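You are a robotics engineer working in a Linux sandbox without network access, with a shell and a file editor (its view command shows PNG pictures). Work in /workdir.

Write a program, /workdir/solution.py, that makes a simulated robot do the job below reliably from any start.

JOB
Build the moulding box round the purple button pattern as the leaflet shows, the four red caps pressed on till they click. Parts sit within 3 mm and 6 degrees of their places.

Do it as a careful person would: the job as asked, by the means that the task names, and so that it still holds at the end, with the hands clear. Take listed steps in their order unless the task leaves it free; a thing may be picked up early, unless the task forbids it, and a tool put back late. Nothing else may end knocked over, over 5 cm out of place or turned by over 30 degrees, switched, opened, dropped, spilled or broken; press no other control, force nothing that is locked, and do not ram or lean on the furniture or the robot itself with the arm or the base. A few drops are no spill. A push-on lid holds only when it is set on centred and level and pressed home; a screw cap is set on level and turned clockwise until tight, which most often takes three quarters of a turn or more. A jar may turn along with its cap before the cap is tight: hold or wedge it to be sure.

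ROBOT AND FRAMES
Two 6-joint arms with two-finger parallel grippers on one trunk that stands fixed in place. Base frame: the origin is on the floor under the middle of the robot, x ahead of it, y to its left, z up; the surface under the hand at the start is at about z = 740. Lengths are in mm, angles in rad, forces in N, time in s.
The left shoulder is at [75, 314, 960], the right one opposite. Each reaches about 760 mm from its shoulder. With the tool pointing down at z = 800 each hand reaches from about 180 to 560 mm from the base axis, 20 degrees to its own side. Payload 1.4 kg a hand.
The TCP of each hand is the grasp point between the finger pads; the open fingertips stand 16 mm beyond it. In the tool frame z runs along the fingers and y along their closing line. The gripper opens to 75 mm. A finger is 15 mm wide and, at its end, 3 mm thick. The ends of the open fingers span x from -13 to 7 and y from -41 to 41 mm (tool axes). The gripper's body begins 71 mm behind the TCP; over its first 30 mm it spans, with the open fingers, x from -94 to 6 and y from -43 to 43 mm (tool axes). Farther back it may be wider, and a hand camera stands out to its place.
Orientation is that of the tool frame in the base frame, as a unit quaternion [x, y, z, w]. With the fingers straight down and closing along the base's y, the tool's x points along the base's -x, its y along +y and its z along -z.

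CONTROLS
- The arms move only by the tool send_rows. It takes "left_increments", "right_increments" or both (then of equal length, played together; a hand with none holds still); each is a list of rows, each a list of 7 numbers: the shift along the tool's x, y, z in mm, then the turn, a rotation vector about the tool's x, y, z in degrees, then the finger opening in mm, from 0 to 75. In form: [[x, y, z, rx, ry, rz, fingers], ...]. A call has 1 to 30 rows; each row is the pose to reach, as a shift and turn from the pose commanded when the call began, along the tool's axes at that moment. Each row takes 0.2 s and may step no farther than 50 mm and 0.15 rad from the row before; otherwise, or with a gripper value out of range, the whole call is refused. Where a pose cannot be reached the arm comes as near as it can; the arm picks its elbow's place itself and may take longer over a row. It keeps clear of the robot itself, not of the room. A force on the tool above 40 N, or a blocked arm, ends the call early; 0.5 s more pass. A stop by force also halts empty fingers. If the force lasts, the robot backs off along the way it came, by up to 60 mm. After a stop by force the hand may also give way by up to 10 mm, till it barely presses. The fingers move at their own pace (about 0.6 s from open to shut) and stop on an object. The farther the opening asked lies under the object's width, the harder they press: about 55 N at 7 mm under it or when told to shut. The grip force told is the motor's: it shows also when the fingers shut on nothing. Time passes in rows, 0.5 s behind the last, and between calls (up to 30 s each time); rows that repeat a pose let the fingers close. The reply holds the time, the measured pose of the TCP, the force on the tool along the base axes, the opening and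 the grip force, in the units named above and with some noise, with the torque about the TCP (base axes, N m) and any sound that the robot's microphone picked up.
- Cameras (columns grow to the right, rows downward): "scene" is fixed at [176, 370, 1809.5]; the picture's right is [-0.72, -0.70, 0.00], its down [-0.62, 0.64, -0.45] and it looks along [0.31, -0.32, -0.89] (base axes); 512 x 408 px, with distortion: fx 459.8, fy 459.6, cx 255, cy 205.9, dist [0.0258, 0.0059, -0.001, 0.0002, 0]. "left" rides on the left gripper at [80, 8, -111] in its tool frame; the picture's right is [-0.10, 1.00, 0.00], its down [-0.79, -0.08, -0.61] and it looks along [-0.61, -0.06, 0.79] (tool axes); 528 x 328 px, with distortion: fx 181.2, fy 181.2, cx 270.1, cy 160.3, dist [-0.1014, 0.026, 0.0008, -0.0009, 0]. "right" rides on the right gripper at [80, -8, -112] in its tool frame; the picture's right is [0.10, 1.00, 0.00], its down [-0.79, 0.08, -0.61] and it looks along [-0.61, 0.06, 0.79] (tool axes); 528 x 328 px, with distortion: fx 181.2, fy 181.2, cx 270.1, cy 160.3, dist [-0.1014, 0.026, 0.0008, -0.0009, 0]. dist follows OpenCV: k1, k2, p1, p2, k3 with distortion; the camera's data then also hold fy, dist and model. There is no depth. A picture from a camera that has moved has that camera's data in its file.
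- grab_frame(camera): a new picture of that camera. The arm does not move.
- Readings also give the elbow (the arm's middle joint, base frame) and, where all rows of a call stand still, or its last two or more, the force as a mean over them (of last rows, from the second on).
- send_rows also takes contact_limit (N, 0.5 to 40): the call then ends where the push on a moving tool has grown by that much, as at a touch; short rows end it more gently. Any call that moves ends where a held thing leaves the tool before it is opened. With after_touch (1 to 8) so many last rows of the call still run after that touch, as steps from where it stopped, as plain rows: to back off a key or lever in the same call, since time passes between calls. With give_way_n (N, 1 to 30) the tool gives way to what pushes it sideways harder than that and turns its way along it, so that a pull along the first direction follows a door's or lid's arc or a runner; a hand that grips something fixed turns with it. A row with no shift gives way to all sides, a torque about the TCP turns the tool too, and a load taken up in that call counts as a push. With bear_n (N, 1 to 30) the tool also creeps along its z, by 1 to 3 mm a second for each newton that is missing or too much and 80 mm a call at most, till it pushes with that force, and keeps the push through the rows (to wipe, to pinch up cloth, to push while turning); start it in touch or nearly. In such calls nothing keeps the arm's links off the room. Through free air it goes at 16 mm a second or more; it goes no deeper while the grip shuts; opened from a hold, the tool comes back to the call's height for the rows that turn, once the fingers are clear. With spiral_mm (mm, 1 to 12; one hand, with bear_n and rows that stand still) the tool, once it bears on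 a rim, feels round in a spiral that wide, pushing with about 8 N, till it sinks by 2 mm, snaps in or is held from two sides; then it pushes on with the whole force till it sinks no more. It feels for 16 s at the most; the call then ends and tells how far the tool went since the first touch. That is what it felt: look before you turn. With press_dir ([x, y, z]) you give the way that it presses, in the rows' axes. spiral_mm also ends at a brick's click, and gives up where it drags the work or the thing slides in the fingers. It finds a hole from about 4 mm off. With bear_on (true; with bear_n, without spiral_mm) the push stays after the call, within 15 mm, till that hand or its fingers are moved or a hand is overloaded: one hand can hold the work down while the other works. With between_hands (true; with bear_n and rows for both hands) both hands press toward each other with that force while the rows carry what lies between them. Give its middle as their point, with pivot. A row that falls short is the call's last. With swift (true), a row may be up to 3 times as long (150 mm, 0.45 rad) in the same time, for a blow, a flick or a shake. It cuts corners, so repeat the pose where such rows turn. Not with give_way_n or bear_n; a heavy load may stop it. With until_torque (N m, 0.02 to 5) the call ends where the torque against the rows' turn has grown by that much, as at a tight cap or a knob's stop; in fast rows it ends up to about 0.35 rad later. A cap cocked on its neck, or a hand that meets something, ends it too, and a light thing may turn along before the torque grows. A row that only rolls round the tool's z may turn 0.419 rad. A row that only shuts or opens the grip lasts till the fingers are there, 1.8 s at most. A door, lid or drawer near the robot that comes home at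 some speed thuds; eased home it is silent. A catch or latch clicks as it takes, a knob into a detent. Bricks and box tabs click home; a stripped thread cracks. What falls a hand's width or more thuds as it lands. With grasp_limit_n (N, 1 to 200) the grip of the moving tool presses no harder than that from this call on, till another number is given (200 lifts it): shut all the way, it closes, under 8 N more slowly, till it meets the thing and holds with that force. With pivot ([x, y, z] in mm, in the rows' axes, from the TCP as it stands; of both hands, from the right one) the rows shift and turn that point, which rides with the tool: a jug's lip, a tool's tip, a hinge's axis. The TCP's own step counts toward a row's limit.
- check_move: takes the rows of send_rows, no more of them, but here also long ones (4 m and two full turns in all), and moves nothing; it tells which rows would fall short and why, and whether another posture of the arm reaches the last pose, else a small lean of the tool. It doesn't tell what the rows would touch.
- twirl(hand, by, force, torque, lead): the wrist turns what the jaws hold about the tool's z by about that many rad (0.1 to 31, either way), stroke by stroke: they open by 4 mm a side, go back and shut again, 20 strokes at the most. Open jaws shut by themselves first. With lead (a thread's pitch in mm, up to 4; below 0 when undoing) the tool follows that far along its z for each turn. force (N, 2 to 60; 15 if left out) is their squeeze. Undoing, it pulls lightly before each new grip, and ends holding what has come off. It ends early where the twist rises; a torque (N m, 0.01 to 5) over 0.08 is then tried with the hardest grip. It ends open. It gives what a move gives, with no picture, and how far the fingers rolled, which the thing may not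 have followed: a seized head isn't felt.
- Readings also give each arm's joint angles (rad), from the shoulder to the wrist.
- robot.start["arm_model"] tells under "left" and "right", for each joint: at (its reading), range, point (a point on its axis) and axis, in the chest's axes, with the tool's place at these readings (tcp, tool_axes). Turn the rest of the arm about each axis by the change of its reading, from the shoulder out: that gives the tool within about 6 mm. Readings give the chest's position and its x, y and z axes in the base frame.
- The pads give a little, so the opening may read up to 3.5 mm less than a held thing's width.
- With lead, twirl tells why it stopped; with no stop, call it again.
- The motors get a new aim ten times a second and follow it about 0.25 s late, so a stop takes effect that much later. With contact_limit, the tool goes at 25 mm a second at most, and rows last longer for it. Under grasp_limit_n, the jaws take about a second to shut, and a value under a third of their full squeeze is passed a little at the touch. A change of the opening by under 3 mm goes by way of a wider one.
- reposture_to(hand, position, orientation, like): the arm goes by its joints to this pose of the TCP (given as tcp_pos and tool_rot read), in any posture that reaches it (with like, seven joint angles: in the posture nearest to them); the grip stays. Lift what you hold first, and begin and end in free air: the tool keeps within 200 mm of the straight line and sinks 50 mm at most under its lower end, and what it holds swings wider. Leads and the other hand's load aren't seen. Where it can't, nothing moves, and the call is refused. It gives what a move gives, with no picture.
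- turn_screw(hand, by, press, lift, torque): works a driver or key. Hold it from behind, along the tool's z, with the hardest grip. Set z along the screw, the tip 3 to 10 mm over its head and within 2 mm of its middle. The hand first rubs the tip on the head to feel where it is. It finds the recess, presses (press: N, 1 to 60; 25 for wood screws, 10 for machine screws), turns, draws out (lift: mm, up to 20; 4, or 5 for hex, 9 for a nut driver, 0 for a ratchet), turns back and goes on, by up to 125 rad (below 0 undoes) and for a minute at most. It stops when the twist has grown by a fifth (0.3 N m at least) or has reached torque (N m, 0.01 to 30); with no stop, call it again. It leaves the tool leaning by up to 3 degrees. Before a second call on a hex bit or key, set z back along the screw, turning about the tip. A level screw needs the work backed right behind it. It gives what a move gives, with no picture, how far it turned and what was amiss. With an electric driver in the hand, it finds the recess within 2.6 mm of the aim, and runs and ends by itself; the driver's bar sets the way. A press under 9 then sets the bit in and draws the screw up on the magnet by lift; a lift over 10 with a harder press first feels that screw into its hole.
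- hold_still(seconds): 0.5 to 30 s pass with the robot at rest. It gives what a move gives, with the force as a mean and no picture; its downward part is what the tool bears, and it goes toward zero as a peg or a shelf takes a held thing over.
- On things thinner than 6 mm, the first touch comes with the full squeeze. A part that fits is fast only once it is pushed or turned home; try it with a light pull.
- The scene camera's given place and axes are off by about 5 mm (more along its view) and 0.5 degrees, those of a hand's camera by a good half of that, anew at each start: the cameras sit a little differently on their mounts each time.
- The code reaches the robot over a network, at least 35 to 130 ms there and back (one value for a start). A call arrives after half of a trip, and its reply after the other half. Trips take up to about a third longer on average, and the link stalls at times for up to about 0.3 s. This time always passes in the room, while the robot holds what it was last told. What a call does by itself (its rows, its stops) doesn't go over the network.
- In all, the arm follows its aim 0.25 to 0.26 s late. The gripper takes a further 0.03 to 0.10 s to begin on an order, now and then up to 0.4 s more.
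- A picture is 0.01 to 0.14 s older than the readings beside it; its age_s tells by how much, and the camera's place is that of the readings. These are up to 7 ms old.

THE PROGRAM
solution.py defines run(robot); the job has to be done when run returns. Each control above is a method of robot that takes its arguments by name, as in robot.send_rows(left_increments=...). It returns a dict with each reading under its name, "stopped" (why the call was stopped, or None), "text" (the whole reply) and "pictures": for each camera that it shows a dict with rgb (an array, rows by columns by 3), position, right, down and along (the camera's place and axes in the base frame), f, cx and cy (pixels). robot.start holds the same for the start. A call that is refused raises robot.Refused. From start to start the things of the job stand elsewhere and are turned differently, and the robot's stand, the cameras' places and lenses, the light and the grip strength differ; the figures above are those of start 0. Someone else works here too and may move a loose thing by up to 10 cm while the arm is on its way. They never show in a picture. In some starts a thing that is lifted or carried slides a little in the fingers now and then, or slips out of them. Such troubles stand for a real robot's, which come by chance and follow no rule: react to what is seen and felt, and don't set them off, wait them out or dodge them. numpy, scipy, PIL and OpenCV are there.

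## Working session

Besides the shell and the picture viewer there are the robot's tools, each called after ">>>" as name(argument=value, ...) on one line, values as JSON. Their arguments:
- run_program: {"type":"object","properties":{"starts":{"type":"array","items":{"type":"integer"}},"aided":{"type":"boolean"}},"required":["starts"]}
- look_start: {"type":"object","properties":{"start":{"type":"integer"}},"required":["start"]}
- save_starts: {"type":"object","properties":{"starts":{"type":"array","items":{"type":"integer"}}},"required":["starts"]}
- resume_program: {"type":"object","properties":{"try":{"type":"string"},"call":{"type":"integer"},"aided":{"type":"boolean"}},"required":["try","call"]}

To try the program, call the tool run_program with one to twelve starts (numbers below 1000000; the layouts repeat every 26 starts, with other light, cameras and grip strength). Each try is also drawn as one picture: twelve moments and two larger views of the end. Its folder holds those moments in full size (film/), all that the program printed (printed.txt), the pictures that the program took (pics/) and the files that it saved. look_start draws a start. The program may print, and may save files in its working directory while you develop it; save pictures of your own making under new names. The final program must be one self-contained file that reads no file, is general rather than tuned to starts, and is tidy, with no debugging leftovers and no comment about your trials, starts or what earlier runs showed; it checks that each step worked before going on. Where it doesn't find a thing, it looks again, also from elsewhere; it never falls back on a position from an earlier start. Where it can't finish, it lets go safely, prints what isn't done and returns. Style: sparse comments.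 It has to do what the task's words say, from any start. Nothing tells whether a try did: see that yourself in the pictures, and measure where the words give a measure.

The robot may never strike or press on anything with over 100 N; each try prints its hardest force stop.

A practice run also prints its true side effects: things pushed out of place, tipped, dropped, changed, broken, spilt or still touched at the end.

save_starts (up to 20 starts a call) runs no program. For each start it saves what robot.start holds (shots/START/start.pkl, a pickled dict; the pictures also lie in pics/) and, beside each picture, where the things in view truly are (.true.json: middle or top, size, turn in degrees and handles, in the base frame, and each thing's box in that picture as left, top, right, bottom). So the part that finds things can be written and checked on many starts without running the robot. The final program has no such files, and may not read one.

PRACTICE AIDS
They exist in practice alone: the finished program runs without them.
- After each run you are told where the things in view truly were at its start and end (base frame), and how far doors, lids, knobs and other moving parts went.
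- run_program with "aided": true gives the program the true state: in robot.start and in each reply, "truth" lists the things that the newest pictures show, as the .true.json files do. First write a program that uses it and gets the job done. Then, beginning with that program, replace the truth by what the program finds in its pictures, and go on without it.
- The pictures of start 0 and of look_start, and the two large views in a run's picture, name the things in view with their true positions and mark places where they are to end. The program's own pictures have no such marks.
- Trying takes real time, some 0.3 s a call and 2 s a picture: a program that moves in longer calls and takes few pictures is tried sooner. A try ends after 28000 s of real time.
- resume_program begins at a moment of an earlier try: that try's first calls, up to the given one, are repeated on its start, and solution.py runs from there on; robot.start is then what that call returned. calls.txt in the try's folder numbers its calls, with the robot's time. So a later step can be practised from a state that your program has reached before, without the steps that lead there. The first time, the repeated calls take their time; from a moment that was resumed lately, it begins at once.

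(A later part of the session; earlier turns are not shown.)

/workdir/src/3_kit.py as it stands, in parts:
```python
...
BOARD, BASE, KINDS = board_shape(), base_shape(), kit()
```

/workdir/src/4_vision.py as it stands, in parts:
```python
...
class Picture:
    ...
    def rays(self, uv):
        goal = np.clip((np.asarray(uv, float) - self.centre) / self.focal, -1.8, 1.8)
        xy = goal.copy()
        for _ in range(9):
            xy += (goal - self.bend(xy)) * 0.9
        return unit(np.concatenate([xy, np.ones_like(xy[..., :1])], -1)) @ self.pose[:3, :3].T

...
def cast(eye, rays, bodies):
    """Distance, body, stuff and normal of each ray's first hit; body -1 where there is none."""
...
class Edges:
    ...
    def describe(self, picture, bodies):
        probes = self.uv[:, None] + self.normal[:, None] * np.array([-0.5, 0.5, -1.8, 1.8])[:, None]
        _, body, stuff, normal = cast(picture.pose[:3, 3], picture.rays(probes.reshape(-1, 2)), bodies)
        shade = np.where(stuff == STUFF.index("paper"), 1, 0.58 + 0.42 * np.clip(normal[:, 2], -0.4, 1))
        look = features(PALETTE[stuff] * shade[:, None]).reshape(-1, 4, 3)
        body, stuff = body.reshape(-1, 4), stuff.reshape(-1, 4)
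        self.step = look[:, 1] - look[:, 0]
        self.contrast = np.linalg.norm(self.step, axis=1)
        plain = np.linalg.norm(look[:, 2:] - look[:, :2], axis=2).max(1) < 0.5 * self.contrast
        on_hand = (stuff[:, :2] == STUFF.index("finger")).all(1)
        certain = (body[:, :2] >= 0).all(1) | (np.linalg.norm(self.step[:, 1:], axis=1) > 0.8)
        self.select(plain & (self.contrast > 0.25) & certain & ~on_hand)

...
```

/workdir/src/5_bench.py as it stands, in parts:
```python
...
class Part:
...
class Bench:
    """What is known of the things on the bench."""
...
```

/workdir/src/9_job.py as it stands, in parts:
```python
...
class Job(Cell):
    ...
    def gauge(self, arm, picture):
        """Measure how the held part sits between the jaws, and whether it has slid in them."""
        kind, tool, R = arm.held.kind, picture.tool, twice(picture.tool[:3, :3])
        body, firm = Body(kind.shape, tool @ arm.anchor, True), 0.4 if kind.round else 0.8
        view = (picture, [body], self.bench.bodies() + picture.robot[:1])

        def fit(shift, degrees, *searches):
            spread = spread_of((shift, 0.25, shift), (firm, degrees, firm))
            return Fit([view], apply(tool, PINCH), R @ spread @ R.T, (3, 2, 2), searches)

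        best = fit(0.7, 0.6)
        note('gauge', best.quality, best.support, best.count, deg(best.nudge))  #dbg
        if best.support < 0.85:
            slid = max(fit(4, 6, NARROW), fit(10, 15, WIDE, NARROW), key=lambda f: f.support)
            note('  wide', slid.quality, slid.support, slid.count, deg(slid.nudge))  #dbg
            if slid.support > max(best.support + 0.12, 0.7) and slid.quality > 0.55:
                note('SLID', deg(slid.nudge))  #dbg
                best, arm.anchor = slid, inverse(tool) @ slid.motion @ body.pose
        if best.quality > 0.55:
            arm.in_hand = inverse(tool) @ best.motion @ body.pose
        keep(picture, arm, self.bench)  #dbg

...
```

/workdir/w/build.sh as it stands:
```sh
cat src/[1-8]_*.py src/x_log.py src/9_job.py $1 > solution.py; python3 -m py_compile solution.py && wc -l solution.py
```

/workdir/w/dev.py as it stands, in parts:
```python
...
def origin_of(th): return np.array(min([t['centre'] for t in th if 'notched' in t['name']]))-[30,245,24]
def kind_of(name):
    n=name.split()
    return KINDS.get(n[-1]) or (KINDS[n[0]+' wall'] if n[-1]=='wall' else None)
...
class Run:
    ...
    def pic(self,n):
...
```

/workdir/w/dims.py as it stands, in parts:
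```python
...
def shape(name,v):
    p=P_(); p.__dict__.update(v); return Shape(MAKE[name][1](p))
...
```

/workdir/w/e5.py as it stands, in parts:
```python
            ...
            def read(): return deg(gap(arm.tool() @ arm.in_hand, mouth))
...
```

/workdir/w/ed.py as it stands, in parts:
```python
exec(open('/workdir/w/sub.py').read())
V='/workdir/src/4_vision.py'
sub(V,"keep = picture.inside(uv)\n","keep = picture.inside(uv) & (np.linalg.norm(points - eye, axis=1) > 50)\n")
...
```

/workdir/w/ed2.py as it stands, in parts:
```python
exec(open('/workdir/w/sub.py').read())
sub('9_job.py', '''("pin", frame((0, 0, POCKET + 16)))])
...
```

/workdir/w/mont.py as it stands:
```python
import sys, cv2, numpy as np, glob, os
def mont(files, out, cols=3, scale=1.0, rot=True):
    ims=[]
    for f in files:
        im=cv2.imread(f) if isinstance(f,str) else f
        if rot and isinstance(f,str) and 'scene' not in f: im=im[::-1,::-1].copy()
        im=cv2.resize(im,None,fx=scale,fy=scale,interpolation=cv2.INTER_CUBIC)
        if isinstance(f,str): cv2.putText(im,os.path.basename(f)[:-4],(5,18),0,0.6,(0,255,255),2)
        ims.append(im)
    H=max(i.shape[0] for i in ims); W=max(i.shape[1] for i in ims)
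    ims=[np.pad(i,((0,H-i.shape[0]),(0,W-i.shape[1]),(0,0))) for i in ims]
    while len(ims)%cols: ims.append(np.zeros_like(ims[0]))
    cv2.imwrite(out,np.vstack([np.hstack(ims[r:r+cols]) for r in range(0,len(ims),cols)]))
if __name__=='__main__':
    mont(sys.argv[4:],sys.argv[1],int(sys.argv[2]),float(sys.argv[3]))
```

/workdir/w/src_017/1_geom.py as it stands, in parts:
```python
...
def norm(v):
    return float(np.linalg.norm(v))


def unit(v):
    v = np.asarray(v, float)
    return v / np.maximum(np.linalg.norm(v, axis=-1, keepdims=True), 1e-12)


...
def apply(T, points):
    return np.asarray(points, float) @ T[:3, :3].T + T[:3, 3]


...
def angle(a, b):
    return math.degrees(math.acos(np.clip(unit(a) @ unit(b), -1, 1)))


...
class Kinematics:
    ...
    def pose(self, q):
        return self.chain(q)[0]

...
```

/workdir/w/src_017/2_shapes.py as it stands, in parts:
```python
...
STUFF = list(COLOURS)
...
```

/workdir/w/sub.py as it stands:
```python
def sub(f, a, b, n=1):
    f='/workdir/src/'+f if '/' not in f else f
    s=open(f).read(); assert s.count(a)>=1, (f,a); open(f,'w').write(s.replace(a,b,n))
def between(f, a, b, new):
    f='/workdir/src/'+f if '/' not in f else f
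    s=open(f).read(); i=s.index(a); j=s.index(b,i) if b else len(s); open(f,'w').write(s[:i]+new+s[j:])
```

View /workdir/w/a.png

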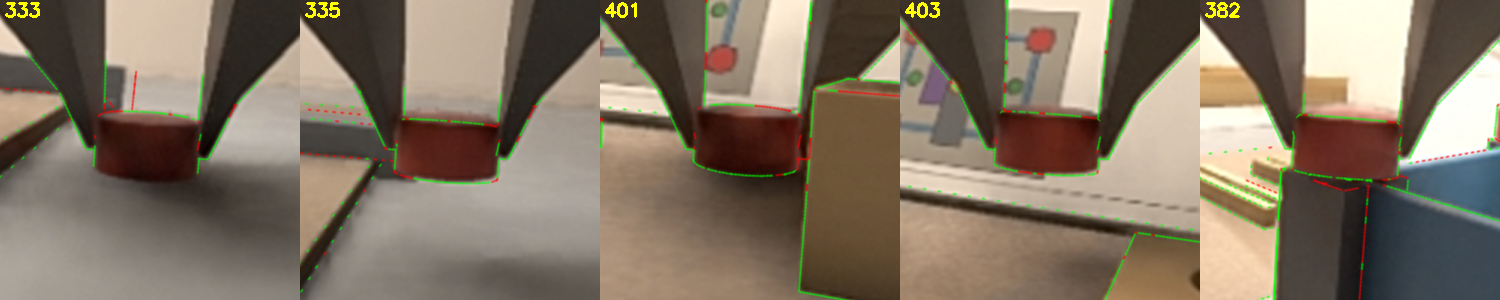

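```bash
cd /workdir && cat > w/t2.py <<'EOF'
exec(open('/workdir/w/dev.py').read())
for run in sys.argv[1:]:
    log,kept=pickle.load(open(f'/workdir/runs/{run}/log.pkl','rb'))
    b=origin_of(log[0][2]['truth']) if 'truth' in log[0][2] else None
    slid={int(l[1:].split()[0]) for l in open(f'/workdir/runs/{run}/trace.txt') if 'SLID' in l}
    last=None
    for n,k in kept.items():
        if not k['held']: last=None; continue
        name,ih=k['held']; kind=KINDS[name]; P=k['tool']@ih
        c=apply(P,(kind.shape.corners.min(0)+kind.shape.corners.max(0))/2)
        th=[t for t in log[n][2]['truth'] if kind_of(t['name']) is kind]
        if not th: continue
        t=min(th,key=lambda t:norm(t['centre']-b-c)); e=c-(t['centre']-b+[0,0,0.5])
        ray=unit(c-k['pose'][:3,3])
        if last!=name: print('\n',name,'ray',ray,end=': ')
        last=name
        print(f"{n}{'S' if n in slid else ''}[{e[0]:.1f} {e[1]:.1f} {e[2]:.1f} t{angle(P[:3,2],Z):.0f}/{t.get('tilt',0):.0f}]",end=' ')
EOF
python3 w/t2.py 018_start12 018_start3
```

```text
 pattern ray [ 0.5   0.77 -0.4 ]: 37[0.3 -0.2 -0.7 t0/0] 39[0.0 0.5 -0.2 t0/0] 42[-0.1 -0.6 -0.4 t4/4] 44[-0.7 -0.3 -0.5 t3/3] 51[-0.2 0.1 -1.1 t4/4] 54[-0.5 -0.0 -0.9 t4/5] 58[0.2 0.4 -0.5 t4/4] 
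 cone ray [-0.35 -0.06 -0.93]: 94[0.7 -0.2 -0.8 t0/0] 96[-0.5 -0.3 -0.8 t1/0] 100[0.4 0.2 -0.2 t5/4] 102[-0.0 -0.1 -0.9 t5/4] 106[-0.3 0.1 -0.8 t5/5] 110[-0.1 -0.0 -1.2 t6/5] 
 cone ray [ 0.92  0.16 -0.37]: 126[-0.3 -0.4 -0.0 t0/0] 128[-0.0 0.6 -0.0 t0/0] 130[-0.4 -0.2 -0.3 t0/0] 132[0.2 -0.5 -0.2 t0/0] 141[-0.1 -0.7 -0.1 t0/1] 143[-0.2 -0.6 -0.5 t1/1] 147[0.2 -0.5 -0.3 t0/0] 
 notched wall ray [ 0.82 -0.3  -0.49]: 165[-0.2 0.3 -0.4 t0/0] 167[-0.2 -0.0 0.0 t1/1] 169[-0.4 -0.4 0.4 t2/1] 171[-1.2 -0.3 0.4 t1/1] 177[-0.4 0.5 -0.7 t1/1] 180[-1.0 -0.1 -0.3 t1/1] 183[-0.1 0.2 -0.7 t0/0] 
 notched wall ray [ 0.85  0.18 -0.5 ]: 197[-0.4 -0.3 -0.2 t0/0] 199[-0.0 -0.3 0.5 t1/1] 201[-1.0 -0.5 -0.1 t0/0] 203[-1.0 -0.6 -0.0 t0/0] 208[-0.4 0.1 -0.1 t0/0] 212[-0.4 -0.5 0.1 t0/0] 215[0.0 -0.5 -0.0 t1/1] 218[0.1 -0.4 -0.6 t1/0] 
 short wall ray [-0.07 -0.91 -0.41]: 232[-0.7 -0.3 -0.8 t0/0] 234[-0.4 -0.5 -0.1 t0/0] 237[0.2 0.4 -1.1 t0/0] 239[-0.0 0.0 -0.9 t0/0] 243[-0.2 0.3 -1.2 t1/1] 247[0.4 0.2 -0.4 t1/1] 250[0.0 0.0 -0.2 t1/0] 
 short wall ray [ 0.07  0.8  -0.59]: 266[0.5 0.3 -0.8 t1/0] 268[0.4 0.4 -0.8 t1/0] 271[0.4 0.3 -0.6 t0/0] 273[-0.4 0.2 -0.6 t0/0] 280[-0.5 0.3 -0.6 t1/1] 284[-0.3 -0.2 -0.1 t1/0] 287[0.1 -0.0 -0.9 t0/0] 
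 cap ray [ 0.75 -0.52 -0.4 ]: 301[-0.2 0.1 -0.0 t1/0] 303[0.5 0.4 -0.7 t2/0] 305[-0.1 0.4 -0.5 t0/1] 307[-0.3 -0.1 -1.1 t0/1] 311[0.5 -0.6 -0.3 t1/1] 315[-0.0 -0.1 -0.4 t0/1] 
 cap ray [ 0.99 -0.   -0.17]: 333[-0.8 0.2 -0.4 t1/0] 335S[1.5 -0.1 -1.7 t5/0] 337[1.5 0.6 -1.7 t0/5] 339[1.2 0.8 -2.1 t0/5] 342[0.9 0.3 -1.5 t1/6] 344[0.9 0.1 -2.3 t1/6] 348[1.2 0.4 -1.8 t0/5] 
 cap ray [ 0.48 -0.86 -0.17]: 370[-0.8 -0.2 -0.3 t1/0] 372[-0.9 -0.6 -0.8 t0/0] 375[0.7 0.3 -0.8 t0/0] 377[0.4 1.0 -0.6 t0/1] 379[0.5 0.6 -0.8 t0/0] 382S[-0.1 1.0 -1.9 t7/1] 
 cap ray [ 0.95  0.28 -0.16]: 401[-0.5 -0.2 -0.4 t1/0] 403S[1.2 0.1 -1.6 t5/0] 405[1.8 0.4 -1.9 t0/5] 407[2.2 0.6 -2.0 t0/5] 411[1.9 1.0 -2.1 t0/5] 415[1.2 0.6 -1.9 t0/5] 419[2.1 0.5 -1.8 t0/5] 
 bridge ray [ 0.51  0.85 -0.13]: 442[0.3 2.7 -0.0 t6/6] 444[-0.1 2.9 -0.8 t5/5] 447[0.7 -0.1 -0.4 t5/5] 449[1.1 0.1 -0.6 t5/5] 454[1.3 -0.0 -0.5 t5/6] 459[1.5 -0.3 -0.6 t5/5] 463[1.1 0.5 -0.7 t5/5] 
 pin ray [ 0.11  0.06 -0.99]: 476[0.5 0.5 -2.3 t78/78] 478[0.3 1.0 -2.4 t78/78] 481[0.2 1.9 -1.0 t0/0] 483[-0.2 0.8 -1.1 t0/1] 488[0.5 1.8 0.7 t1/1] 491[-0.3 1.0 -0.1 t1/1] 494[-0.3 1.6 -1.1 t1/0] 497[0.5 1.0 -1.3 t0/1] 
 pattern ray [ 0.57  0.02 -0.82]: 34[0.4 0.2 -1.4 t1/0] 36[0.7 0.4 -1.5 t1/0] 39[-0.6 -0.9 0.3 t0/0] 41[-0.4 2.0 1.0 t2/0] 45[-0.6 -0.8 0.2 t1/1] 54[-0.2 1.5 0.7 t1/1] 56[0.2 -0.4 -0.8 t1/1] 60[-0.1 -0.8 0.0 t2/2] 69[-0.2 0.4 0.4 t1/1] 
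 cone ray [ 0.84  0.15 -0.52]: 83[0.1 0.0 -0.2 t0/0] 85[0.2 0.1 -0.5 t0/0] 88[-0.0 -0.3 -0.2 t0/1] 90[-0.3 -0.9 -0.4 t0/0] 99[-0.3 -0.8 0.1 t1/1] 101[0.4 -0.5 0.1 t1/1] 105[0.3 -0.6 -0.3 t0/0] 
 cone ray [ 0.78 -0.46 -0.43]: 119[-1.1 0.2 -0.6 t1/0] 121[-0.6 -0.5 -0.5 t0/0] 124[0.4 -0.7 -0.6 t0/1] 126[0.4 -0.7 0.1 t0/1] 131[-0.3 -0.3 0.0 t1/2] 138[-0.1 -0.7 -0.2 t1/1] 142[0.2 -0.7 -0.3 t0/0] 
 notched wall ray [ 0.87 -0.3  -0.4 ]: 157[-0.3 -0.6 -0.7 t1/0] 159[-0.0 -0.3 -0.2 t0/1] 161[-0.2 -0.2 -0.8 t1/1] 163[-0.3 0.0 -0.3 t0/0] 168[0.3 0.0 -0.8 t1/1] 171[-1.7 -0.5 -0.1 t4/1] 174[-0.3 -0.3 -0.0 t2/2] 
 notched wall ray [ 0.72 -0.29 -0.63]: 190[0.2 -0.9 -0.5 t0/0] 192[0.4 -0.7 -0.5 t0/0] 194[0.3 -0.4 -0.2 t1/1] 196[-0.1 -1.0 -0.2 t0/0] 202[0.1 -0.8 0.3 t0/1] 208[-0.0 -0.2 -0.5 t1/1] 210[-0.4 -0.2 0.4 t1/1] 214[-0.0 -0.2 -0.0 t2/1] 217[0.0 -0.7 -0.8 t1/0] 
 short wall ray [-0.07  0.92 -0.39]: 235[-0.5 0.1 -0.7 t0/0] 237[0.1 -0.0 -0.2 t0/0] 240[0.7 0.8 -1.0 t0/0] 242[0.2 0.1 -0.9 t0/0] 244[0.6 0.7 -0.8 t0/0] 247[0.3 0.1 -1.1 t1/1] 250[0.7 0.7 -0.8 t0/0] 
 short wall ray [-0.07 -0.81 -0.58]: 269[0.1 -0.4 -0.9 t1/0] 271[-0.0 -1.2 -0.5 t1/1] 274[-0.1 -0.1 3.9 t1/1] 276S[-0.3 -0.3 0.8 t1/1] 281[-0.5 -0.3 0.8 t0/1] 284[-0.7 -0.5 1.1 t0/1] 288[-0.5 0.1 0.5 t1/1] 291[-0.6 -0.3 1.1 t0/1] 
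 cap ray [ 0.58 -0.73 -0.35]: 308[-0.8 0.3 -0.4 t1/0] 310[-0.5 0.5 0.1 t1/1] 312[0.8 0.3 -0.5 t0/0] 314[0.1 0.3 -0.9 t0/1] 317[0.4 0.5 -0.4 t1/0] 319[0.3 0.2 -0.5 t0/0] 323[0.6 0.2 -0.3 t1/1] 
 cap ray [-0.05 -0.31 -0.95]: 339[-0.1 0.2 -1.1 t0/0] 341[-0.6 0.0 -1.5 t1/1] 343[-0.1 -0.1 -1.1 t0/0] 345[-0.4 -0.2 -1.0 t0/0] 348[0.2 -0.8 -1.5 t0/0] 352[0.2 0.0 -1.6 t1/1] 
 cap ray [ 0.02 -0.49 -0.87]: 366[0.1 0.8 -0.6 t0/0] 368[-0.0 0.7 -0.9 t1/0] 370[-0.1 0.6 -1.3 t0/1] 372[0.1 0.6 -0.2 t0/0] 376[-0.1 0.3 -0.8 t0/1] 378[0.2 0.2 -0.8 t0/1] 381[0.2 0.4 -0.2 t1/1] 
 cap ray [ 0.82 -0.22 -0.54]: 406[-0.8 -0.7 -0.5 t1/0] 408[-0.5 -0.6 -0.9 t1/0] 410[-0.0 0.5 -0.5 t0/1] 412[0.3 0.7 -0.5 t0/1] 417[-0.0 0.2 -0.5 t1/1] 421[0.6 0.1 -0.5 t1/1] 424[-0.0 0.0 -0.3 t1/1] 
 bridge ray [ 0.76 -0.29 -0.58]: 445[0.4 0.3 -0.7 t0/0] 447[1.1 -0.0 -0.6 t1/1] 449[0.9 0.8 -0.4 t0/1] 451[0.9 0.7 -0.4 t0/1] 453[1.1 0.1 -0.0 t0/0] 458[0.7 -0.1 -0.9 t0/0] 461[0.4 -0.1 -0.5 t1/1] 
 pin ray [-0.1  -0.34 -0.94]: 476[-0.4 0.3 -1.0 t1/1] 478[-0.5 -0.4 -0.2 t1/1] 480[0.0 -0.1 -0.5 t0/1] 482[-0.1 0.6 -0.5 t0/0] 486[0.6 0.5 -0.5 t1/1] 491[0.5 0.4 -0.5 t1/1] 494[0.2 -0.1 -0.7 t2/2] 497[0.2 0.4 0.3 t0/0] 
```

```bash
cd /workdir && python3 - <<'EOF'
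exec(open('/workdir/w/sub.py').read())
sub('4_vision.py','''        _, body, stuff, normal = cast(picture.pose[:3, 3], picture.rays(probes.reshape(-1, 2)), bodies)
''','''        rays = picture.rays(probes.reshape(-1, 2))
        _, body, stuff, normal = cast(picture.pose[:3, 3], rays, bodies)
        glare = ((stuff == STUFF.index("red")) & (normal[:, 2] > 0.5) & (rays[:, 2] > -0.27)).reshape(-1, 4).any(1)
''')
sub('4_vision.py','certain & ~on_hand)','certain & ~on_hand & ~glare)')
EOF
sed -n '/^class Run/,$p' w/dev.py
cat > w/t3.py <<'EOF'
"""t3.py run first last: replay gauge over an episode"""
exec(open('/workdir/w/dev.py').read())
class A: pass
def note(*a): print('  ',*[f'{x:.2f}' if isinstance(x, float) else x for x in a])
def keep(*a): pass
for spec in sys.argv[1:]:
    run,a,b=spec.split(':'); r=Run(run); job=Job.__new__(Job); arm=A(); arm.anchor=None
    for n in [n for n in r.kept if int(a)<=n<=int(b) and r.kept[n]['held']]:
        k=r.kept[n]; p,job.bench=r.pic(n)[:2] if isinstance(r.pic(n),tuple) else (r.pic(n),r.pic(n).bench)
        if arm.anchor is None: arm.anchor=arm.in_hand=k['held'][1]; arm.held=Part(KINDS[k['held'][0]])
        p.tool=k['tool']; print(n,end=''); job.gauge(arm,p)
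EOF
```

```text
class Run:
    def __init__(self,name):
        self.log,self.kept=pickle.load(open(f'/workdir/runs/{name}/log.pkl','rb')); self.name=name
        self.first=0
        for f in glob.glob(f'/workdir/runs/{name}/first_*'): self.first=int(f.split('_')[-1])
    def pic(self,n):
        k=self.kept.get(n); r=self.log[n-self.first][2]; d=list(r['pictures'].values())[0]
        if k is None: return Picture(d)
        p=Picture(d,k['balance'] if k['balance'] is not None else (1,1,1)); p.pose=k['pose']; p.k=k; p.truth=r.get('truth')
        if k['side']:
            p.tool=k.get('true_tool',k['tool']); p.robot=[Body(hand_shape(round(2*k['opening'])),p.tool)]
            p.held=k['held'] and Body(KINDS[k['held'][0]].shape,p.tool@k['held'][1],True)
        else: p.held=None
        p.parts=[Body(KINDS[n].shape,T,True) for n,T,s in k['parts'] if T is not None]
        p.names=[n for n,T,s in k['parts'] if T is not None]
        return p
    def view(self,n,s=3,half=70,at=None,over=True,hand=False):
        p=self.pic(n)
        if n not in self.kept: return cv2.resize(np.uint8(p.raw)[:,:,::-1],None,fx=s,fy=s)
        B=[Body(BOARD,marked=True),Body(BASE,marked=True)]+p.parts+[Body(b.shape,b.pose,hand) for b in p.robot]+([p.held] if p.held else [])
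        if at is None and half: at=apply(p.tool,[0,0,22])
        if over: im=overlay(p,B,s,at,half)
        else:
            im=cv2.resize((255*(np.clip(p.raw,0,255)/255)**0.8).astype(np.uint8)[:,:,::-1],None,fx=s,fy=s,interpolation=cv2.INTER_CUBIC)
            if at is not None: im=cv2.getRectSubPix(im,(2*half*s,2*half*s),tuple(float(round(v)) for v in p.pixels(np.array(at,float))*s))
            im=im[::-1,::-1].copy() if p.size[0]>520 else im
        cv2.putText(im,str(n),(4,16),0,0.6,(0,255,255),2); return im
```

```bash
cd /workdir && cat > w/t3.py <<'EOF'
"""t3.py run:first:last ...: replay gauge over an episode"""
exec(open('/workdir/w/dev.py').read())
class A: pass
def note(*a): print('  ',*[f'{x:.2f}' if isinstance(x, float) else x for x in a])
def keep(*a): pass
for spec in sys.argv[1:]:
    run,a,b=spec.split(':'); r=Run(run); job=Job.__new__(Job); arm=A(); arm.anchor=None; job.bench=Bench()
    for n in [n for n in r.kept if int(a)<=n<=int(b) and r.kept[n]['held']]:
        k=r.kept[n]; p=r.pic(n); job.bench.parts=[Part(KINDS[m],T) for m,T,s in k['parts']]
        if arm.anchor is None: arm.anchor=arm.in_hand=k['held'][1]; arm.held=Part(KINDS[k['held'][0]])
        print(n,end=''); job.gauge(arm,p)
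EOF
python3 w/t3.py 018_start12:333:348 018_start12:370:382 018_start12:401:419 018_start3:269:291
```

```text
333   gauge 1.00 0.00 9 [-0.01 -0.02 -0.   -0.01  0.   -0.  ]
     wide 1.00 0.00 9 [-0.09 -0.02  0.01 -0.01  0.06 -0.  ]
335   gauge 0.95 0.80 41 [ 0.09 -0.14 -0.14 -0.1  -0.08 -0.02]
     wide 0.95 0.92 38 [ 1.79 -0.24 -0.46 -0.13 -0.88 -0.02]
337   gauge 1.00 0.75 41 [ 0.02  0.01 -0.15  0.03 -0.07 -0.  ]
     wide 1.00 0.76 41 [ 0.03  0.02 -0.05  0.22 -0.91 -0.  ]
339   gauge 1.00 0.80 41 [-0.05 -0.02 -0.13  0.02 -0.06 -0.  ]
     wide 1.00 0.80 41 [-0.37 -0.11  0.03  0.23 -0.97 -0.01]
342   gauge 1.00 0.85 41 [-0.07 -0.04 -0.11  0.   -0.08 -0.01]
344   gauge 1.00 0.78 41 [-0.09 -0.04 -0.12  0.   -0.08 -0.01]
     wide 1.00 0.85 41 [-0.92 -0.25  0.18  0.27 -1.47 -0.02]
348   gauge 0.97 0.89 38 [-0.05 -0.02  0.02  0.04  0.    0.01]
370   gauge 0.96 0.92 51 [-0.   -0.07 -0.01 -0.05 -0.06  0.  ]
372   gauge 1.00 0.94 51 [-0.08  0.13 -0.04  0.05 -0.01  0.  ]
375   gauge 0.98 0.98 51 [ 0.05 -0.04 -0.14 -0.02  0.    0.  ]
377   gauge 1.00 0.96 50 [-0.08 -0.07 -0.07 -0.03  0.05  0.  ]
379   gauge 1.00 0.98 51 [ 0.02 -0.05 -0.12 -0.03  0.03  0.  ]
382   gauge 0.93 0.84 45 [-0.09 -0.03  0.1   0.03  0.08  0.  ]
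     wide 0.96 0.82 51 [ 0.13  0.15 -0.1  -0.48  0.64 -0.  ]
401   gauge 0.92 0.89 37 [ 0.09  0.06  0.02 -0.06 -0.05  0.  ]
403   gauge 1.00 0.84 37 [ 0.13 -0.14 -0.02 -0.13 -0.04 -0.02]
     wide 0.97 0.78 37 [ 0.72  0.05 -0.22 -0.15  0.07 -0.01]
405   gauge 0.95 0.90 21 [-0.08 -0.02 -0.05 -0.06 -0.01 -0.01]
407   gauge 0.97 0.97 35 [-0.03 -0.06  0.12 -0.02  0.03 -0.01]
411   gauge 1.00 0.86 36 [-0.01 -0.07  0.11 -0.02 -0.   -0.01]
415   gauge 1.00 0.97 35 [-0.01 -0.05  0.14 -0.01 -0.01 -0.01]
419   gauge 1.00 0.97 35 [ 0.09 -0.1   0.18  0.01 -0.01 -0.01]
269   gauge 0.74 0.99 86 [-0.05 -0.03 -0.04  0.    0.06 -0.07]
271   gauge 0.66 0.92 83 [-0.06 -0.32  0.11  0.1  -0.16 -0.1 ]
274   gauge 0.56 0.58 77 [-0.45  0.07 -0.46 -0.73 -0.1  -0.55]
     wide 0.68 0.75 77 [-0.5  -0.02 -3.48 -0.38  0.11 -0.45]
   SLID [-0.5  -0.02 -3.48 -0.38  0.11 -0.45]
276   gauge 0.68 0.61 74 [-0.14 -0.11 -0.03 -0.29 -0.04 -0.06]
     wide 0.65 0.61 74 [-0.58 -0.12  0.48 -0.32 -0.4  -0.21]
281   gauge 0.68 0.67 81 [-0.05 -0.11 -0.02 -0.16  0.01 -0.15]
     wide 0.68 0.65 82 [-0.11 -0.11  0.05 -0.17  0.05 -0.16]
284   gauge 0.66 0.63 77 [-0.08 -0.1  -0.01 -0.18  0.02 -0.14]
     wide 0.64 0.62 76 [-0.24 -0.09  0.27 -0.23  0.32 -0.19]
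288   gauge 0.64 0.63 73 [-0.02 -0.17 -0.04 -0.88  0.02 -0.1 ]
     wide 0.63 0.62 70 [ 0.77 -0.14 -0.61 -0.75 -0.45  0.13]
291   gauge 0.61 0.75 33 [ 0.03 -0.    0.07 -0.07 -0.04 -0.03]
     wide 0.61 0.76 33 [ 0.13  0.    0.04 -0.07 -0.21 -0.  ]
```

```bash
cd /workdir && sed -i 's/max(best.support + 0.12, 0.7)/max(best.support + 0.13, 0.65)/' src/9_job.py && sh w/build.sh && cp -r src w/src_019
```

```text
2153 solution.py
```

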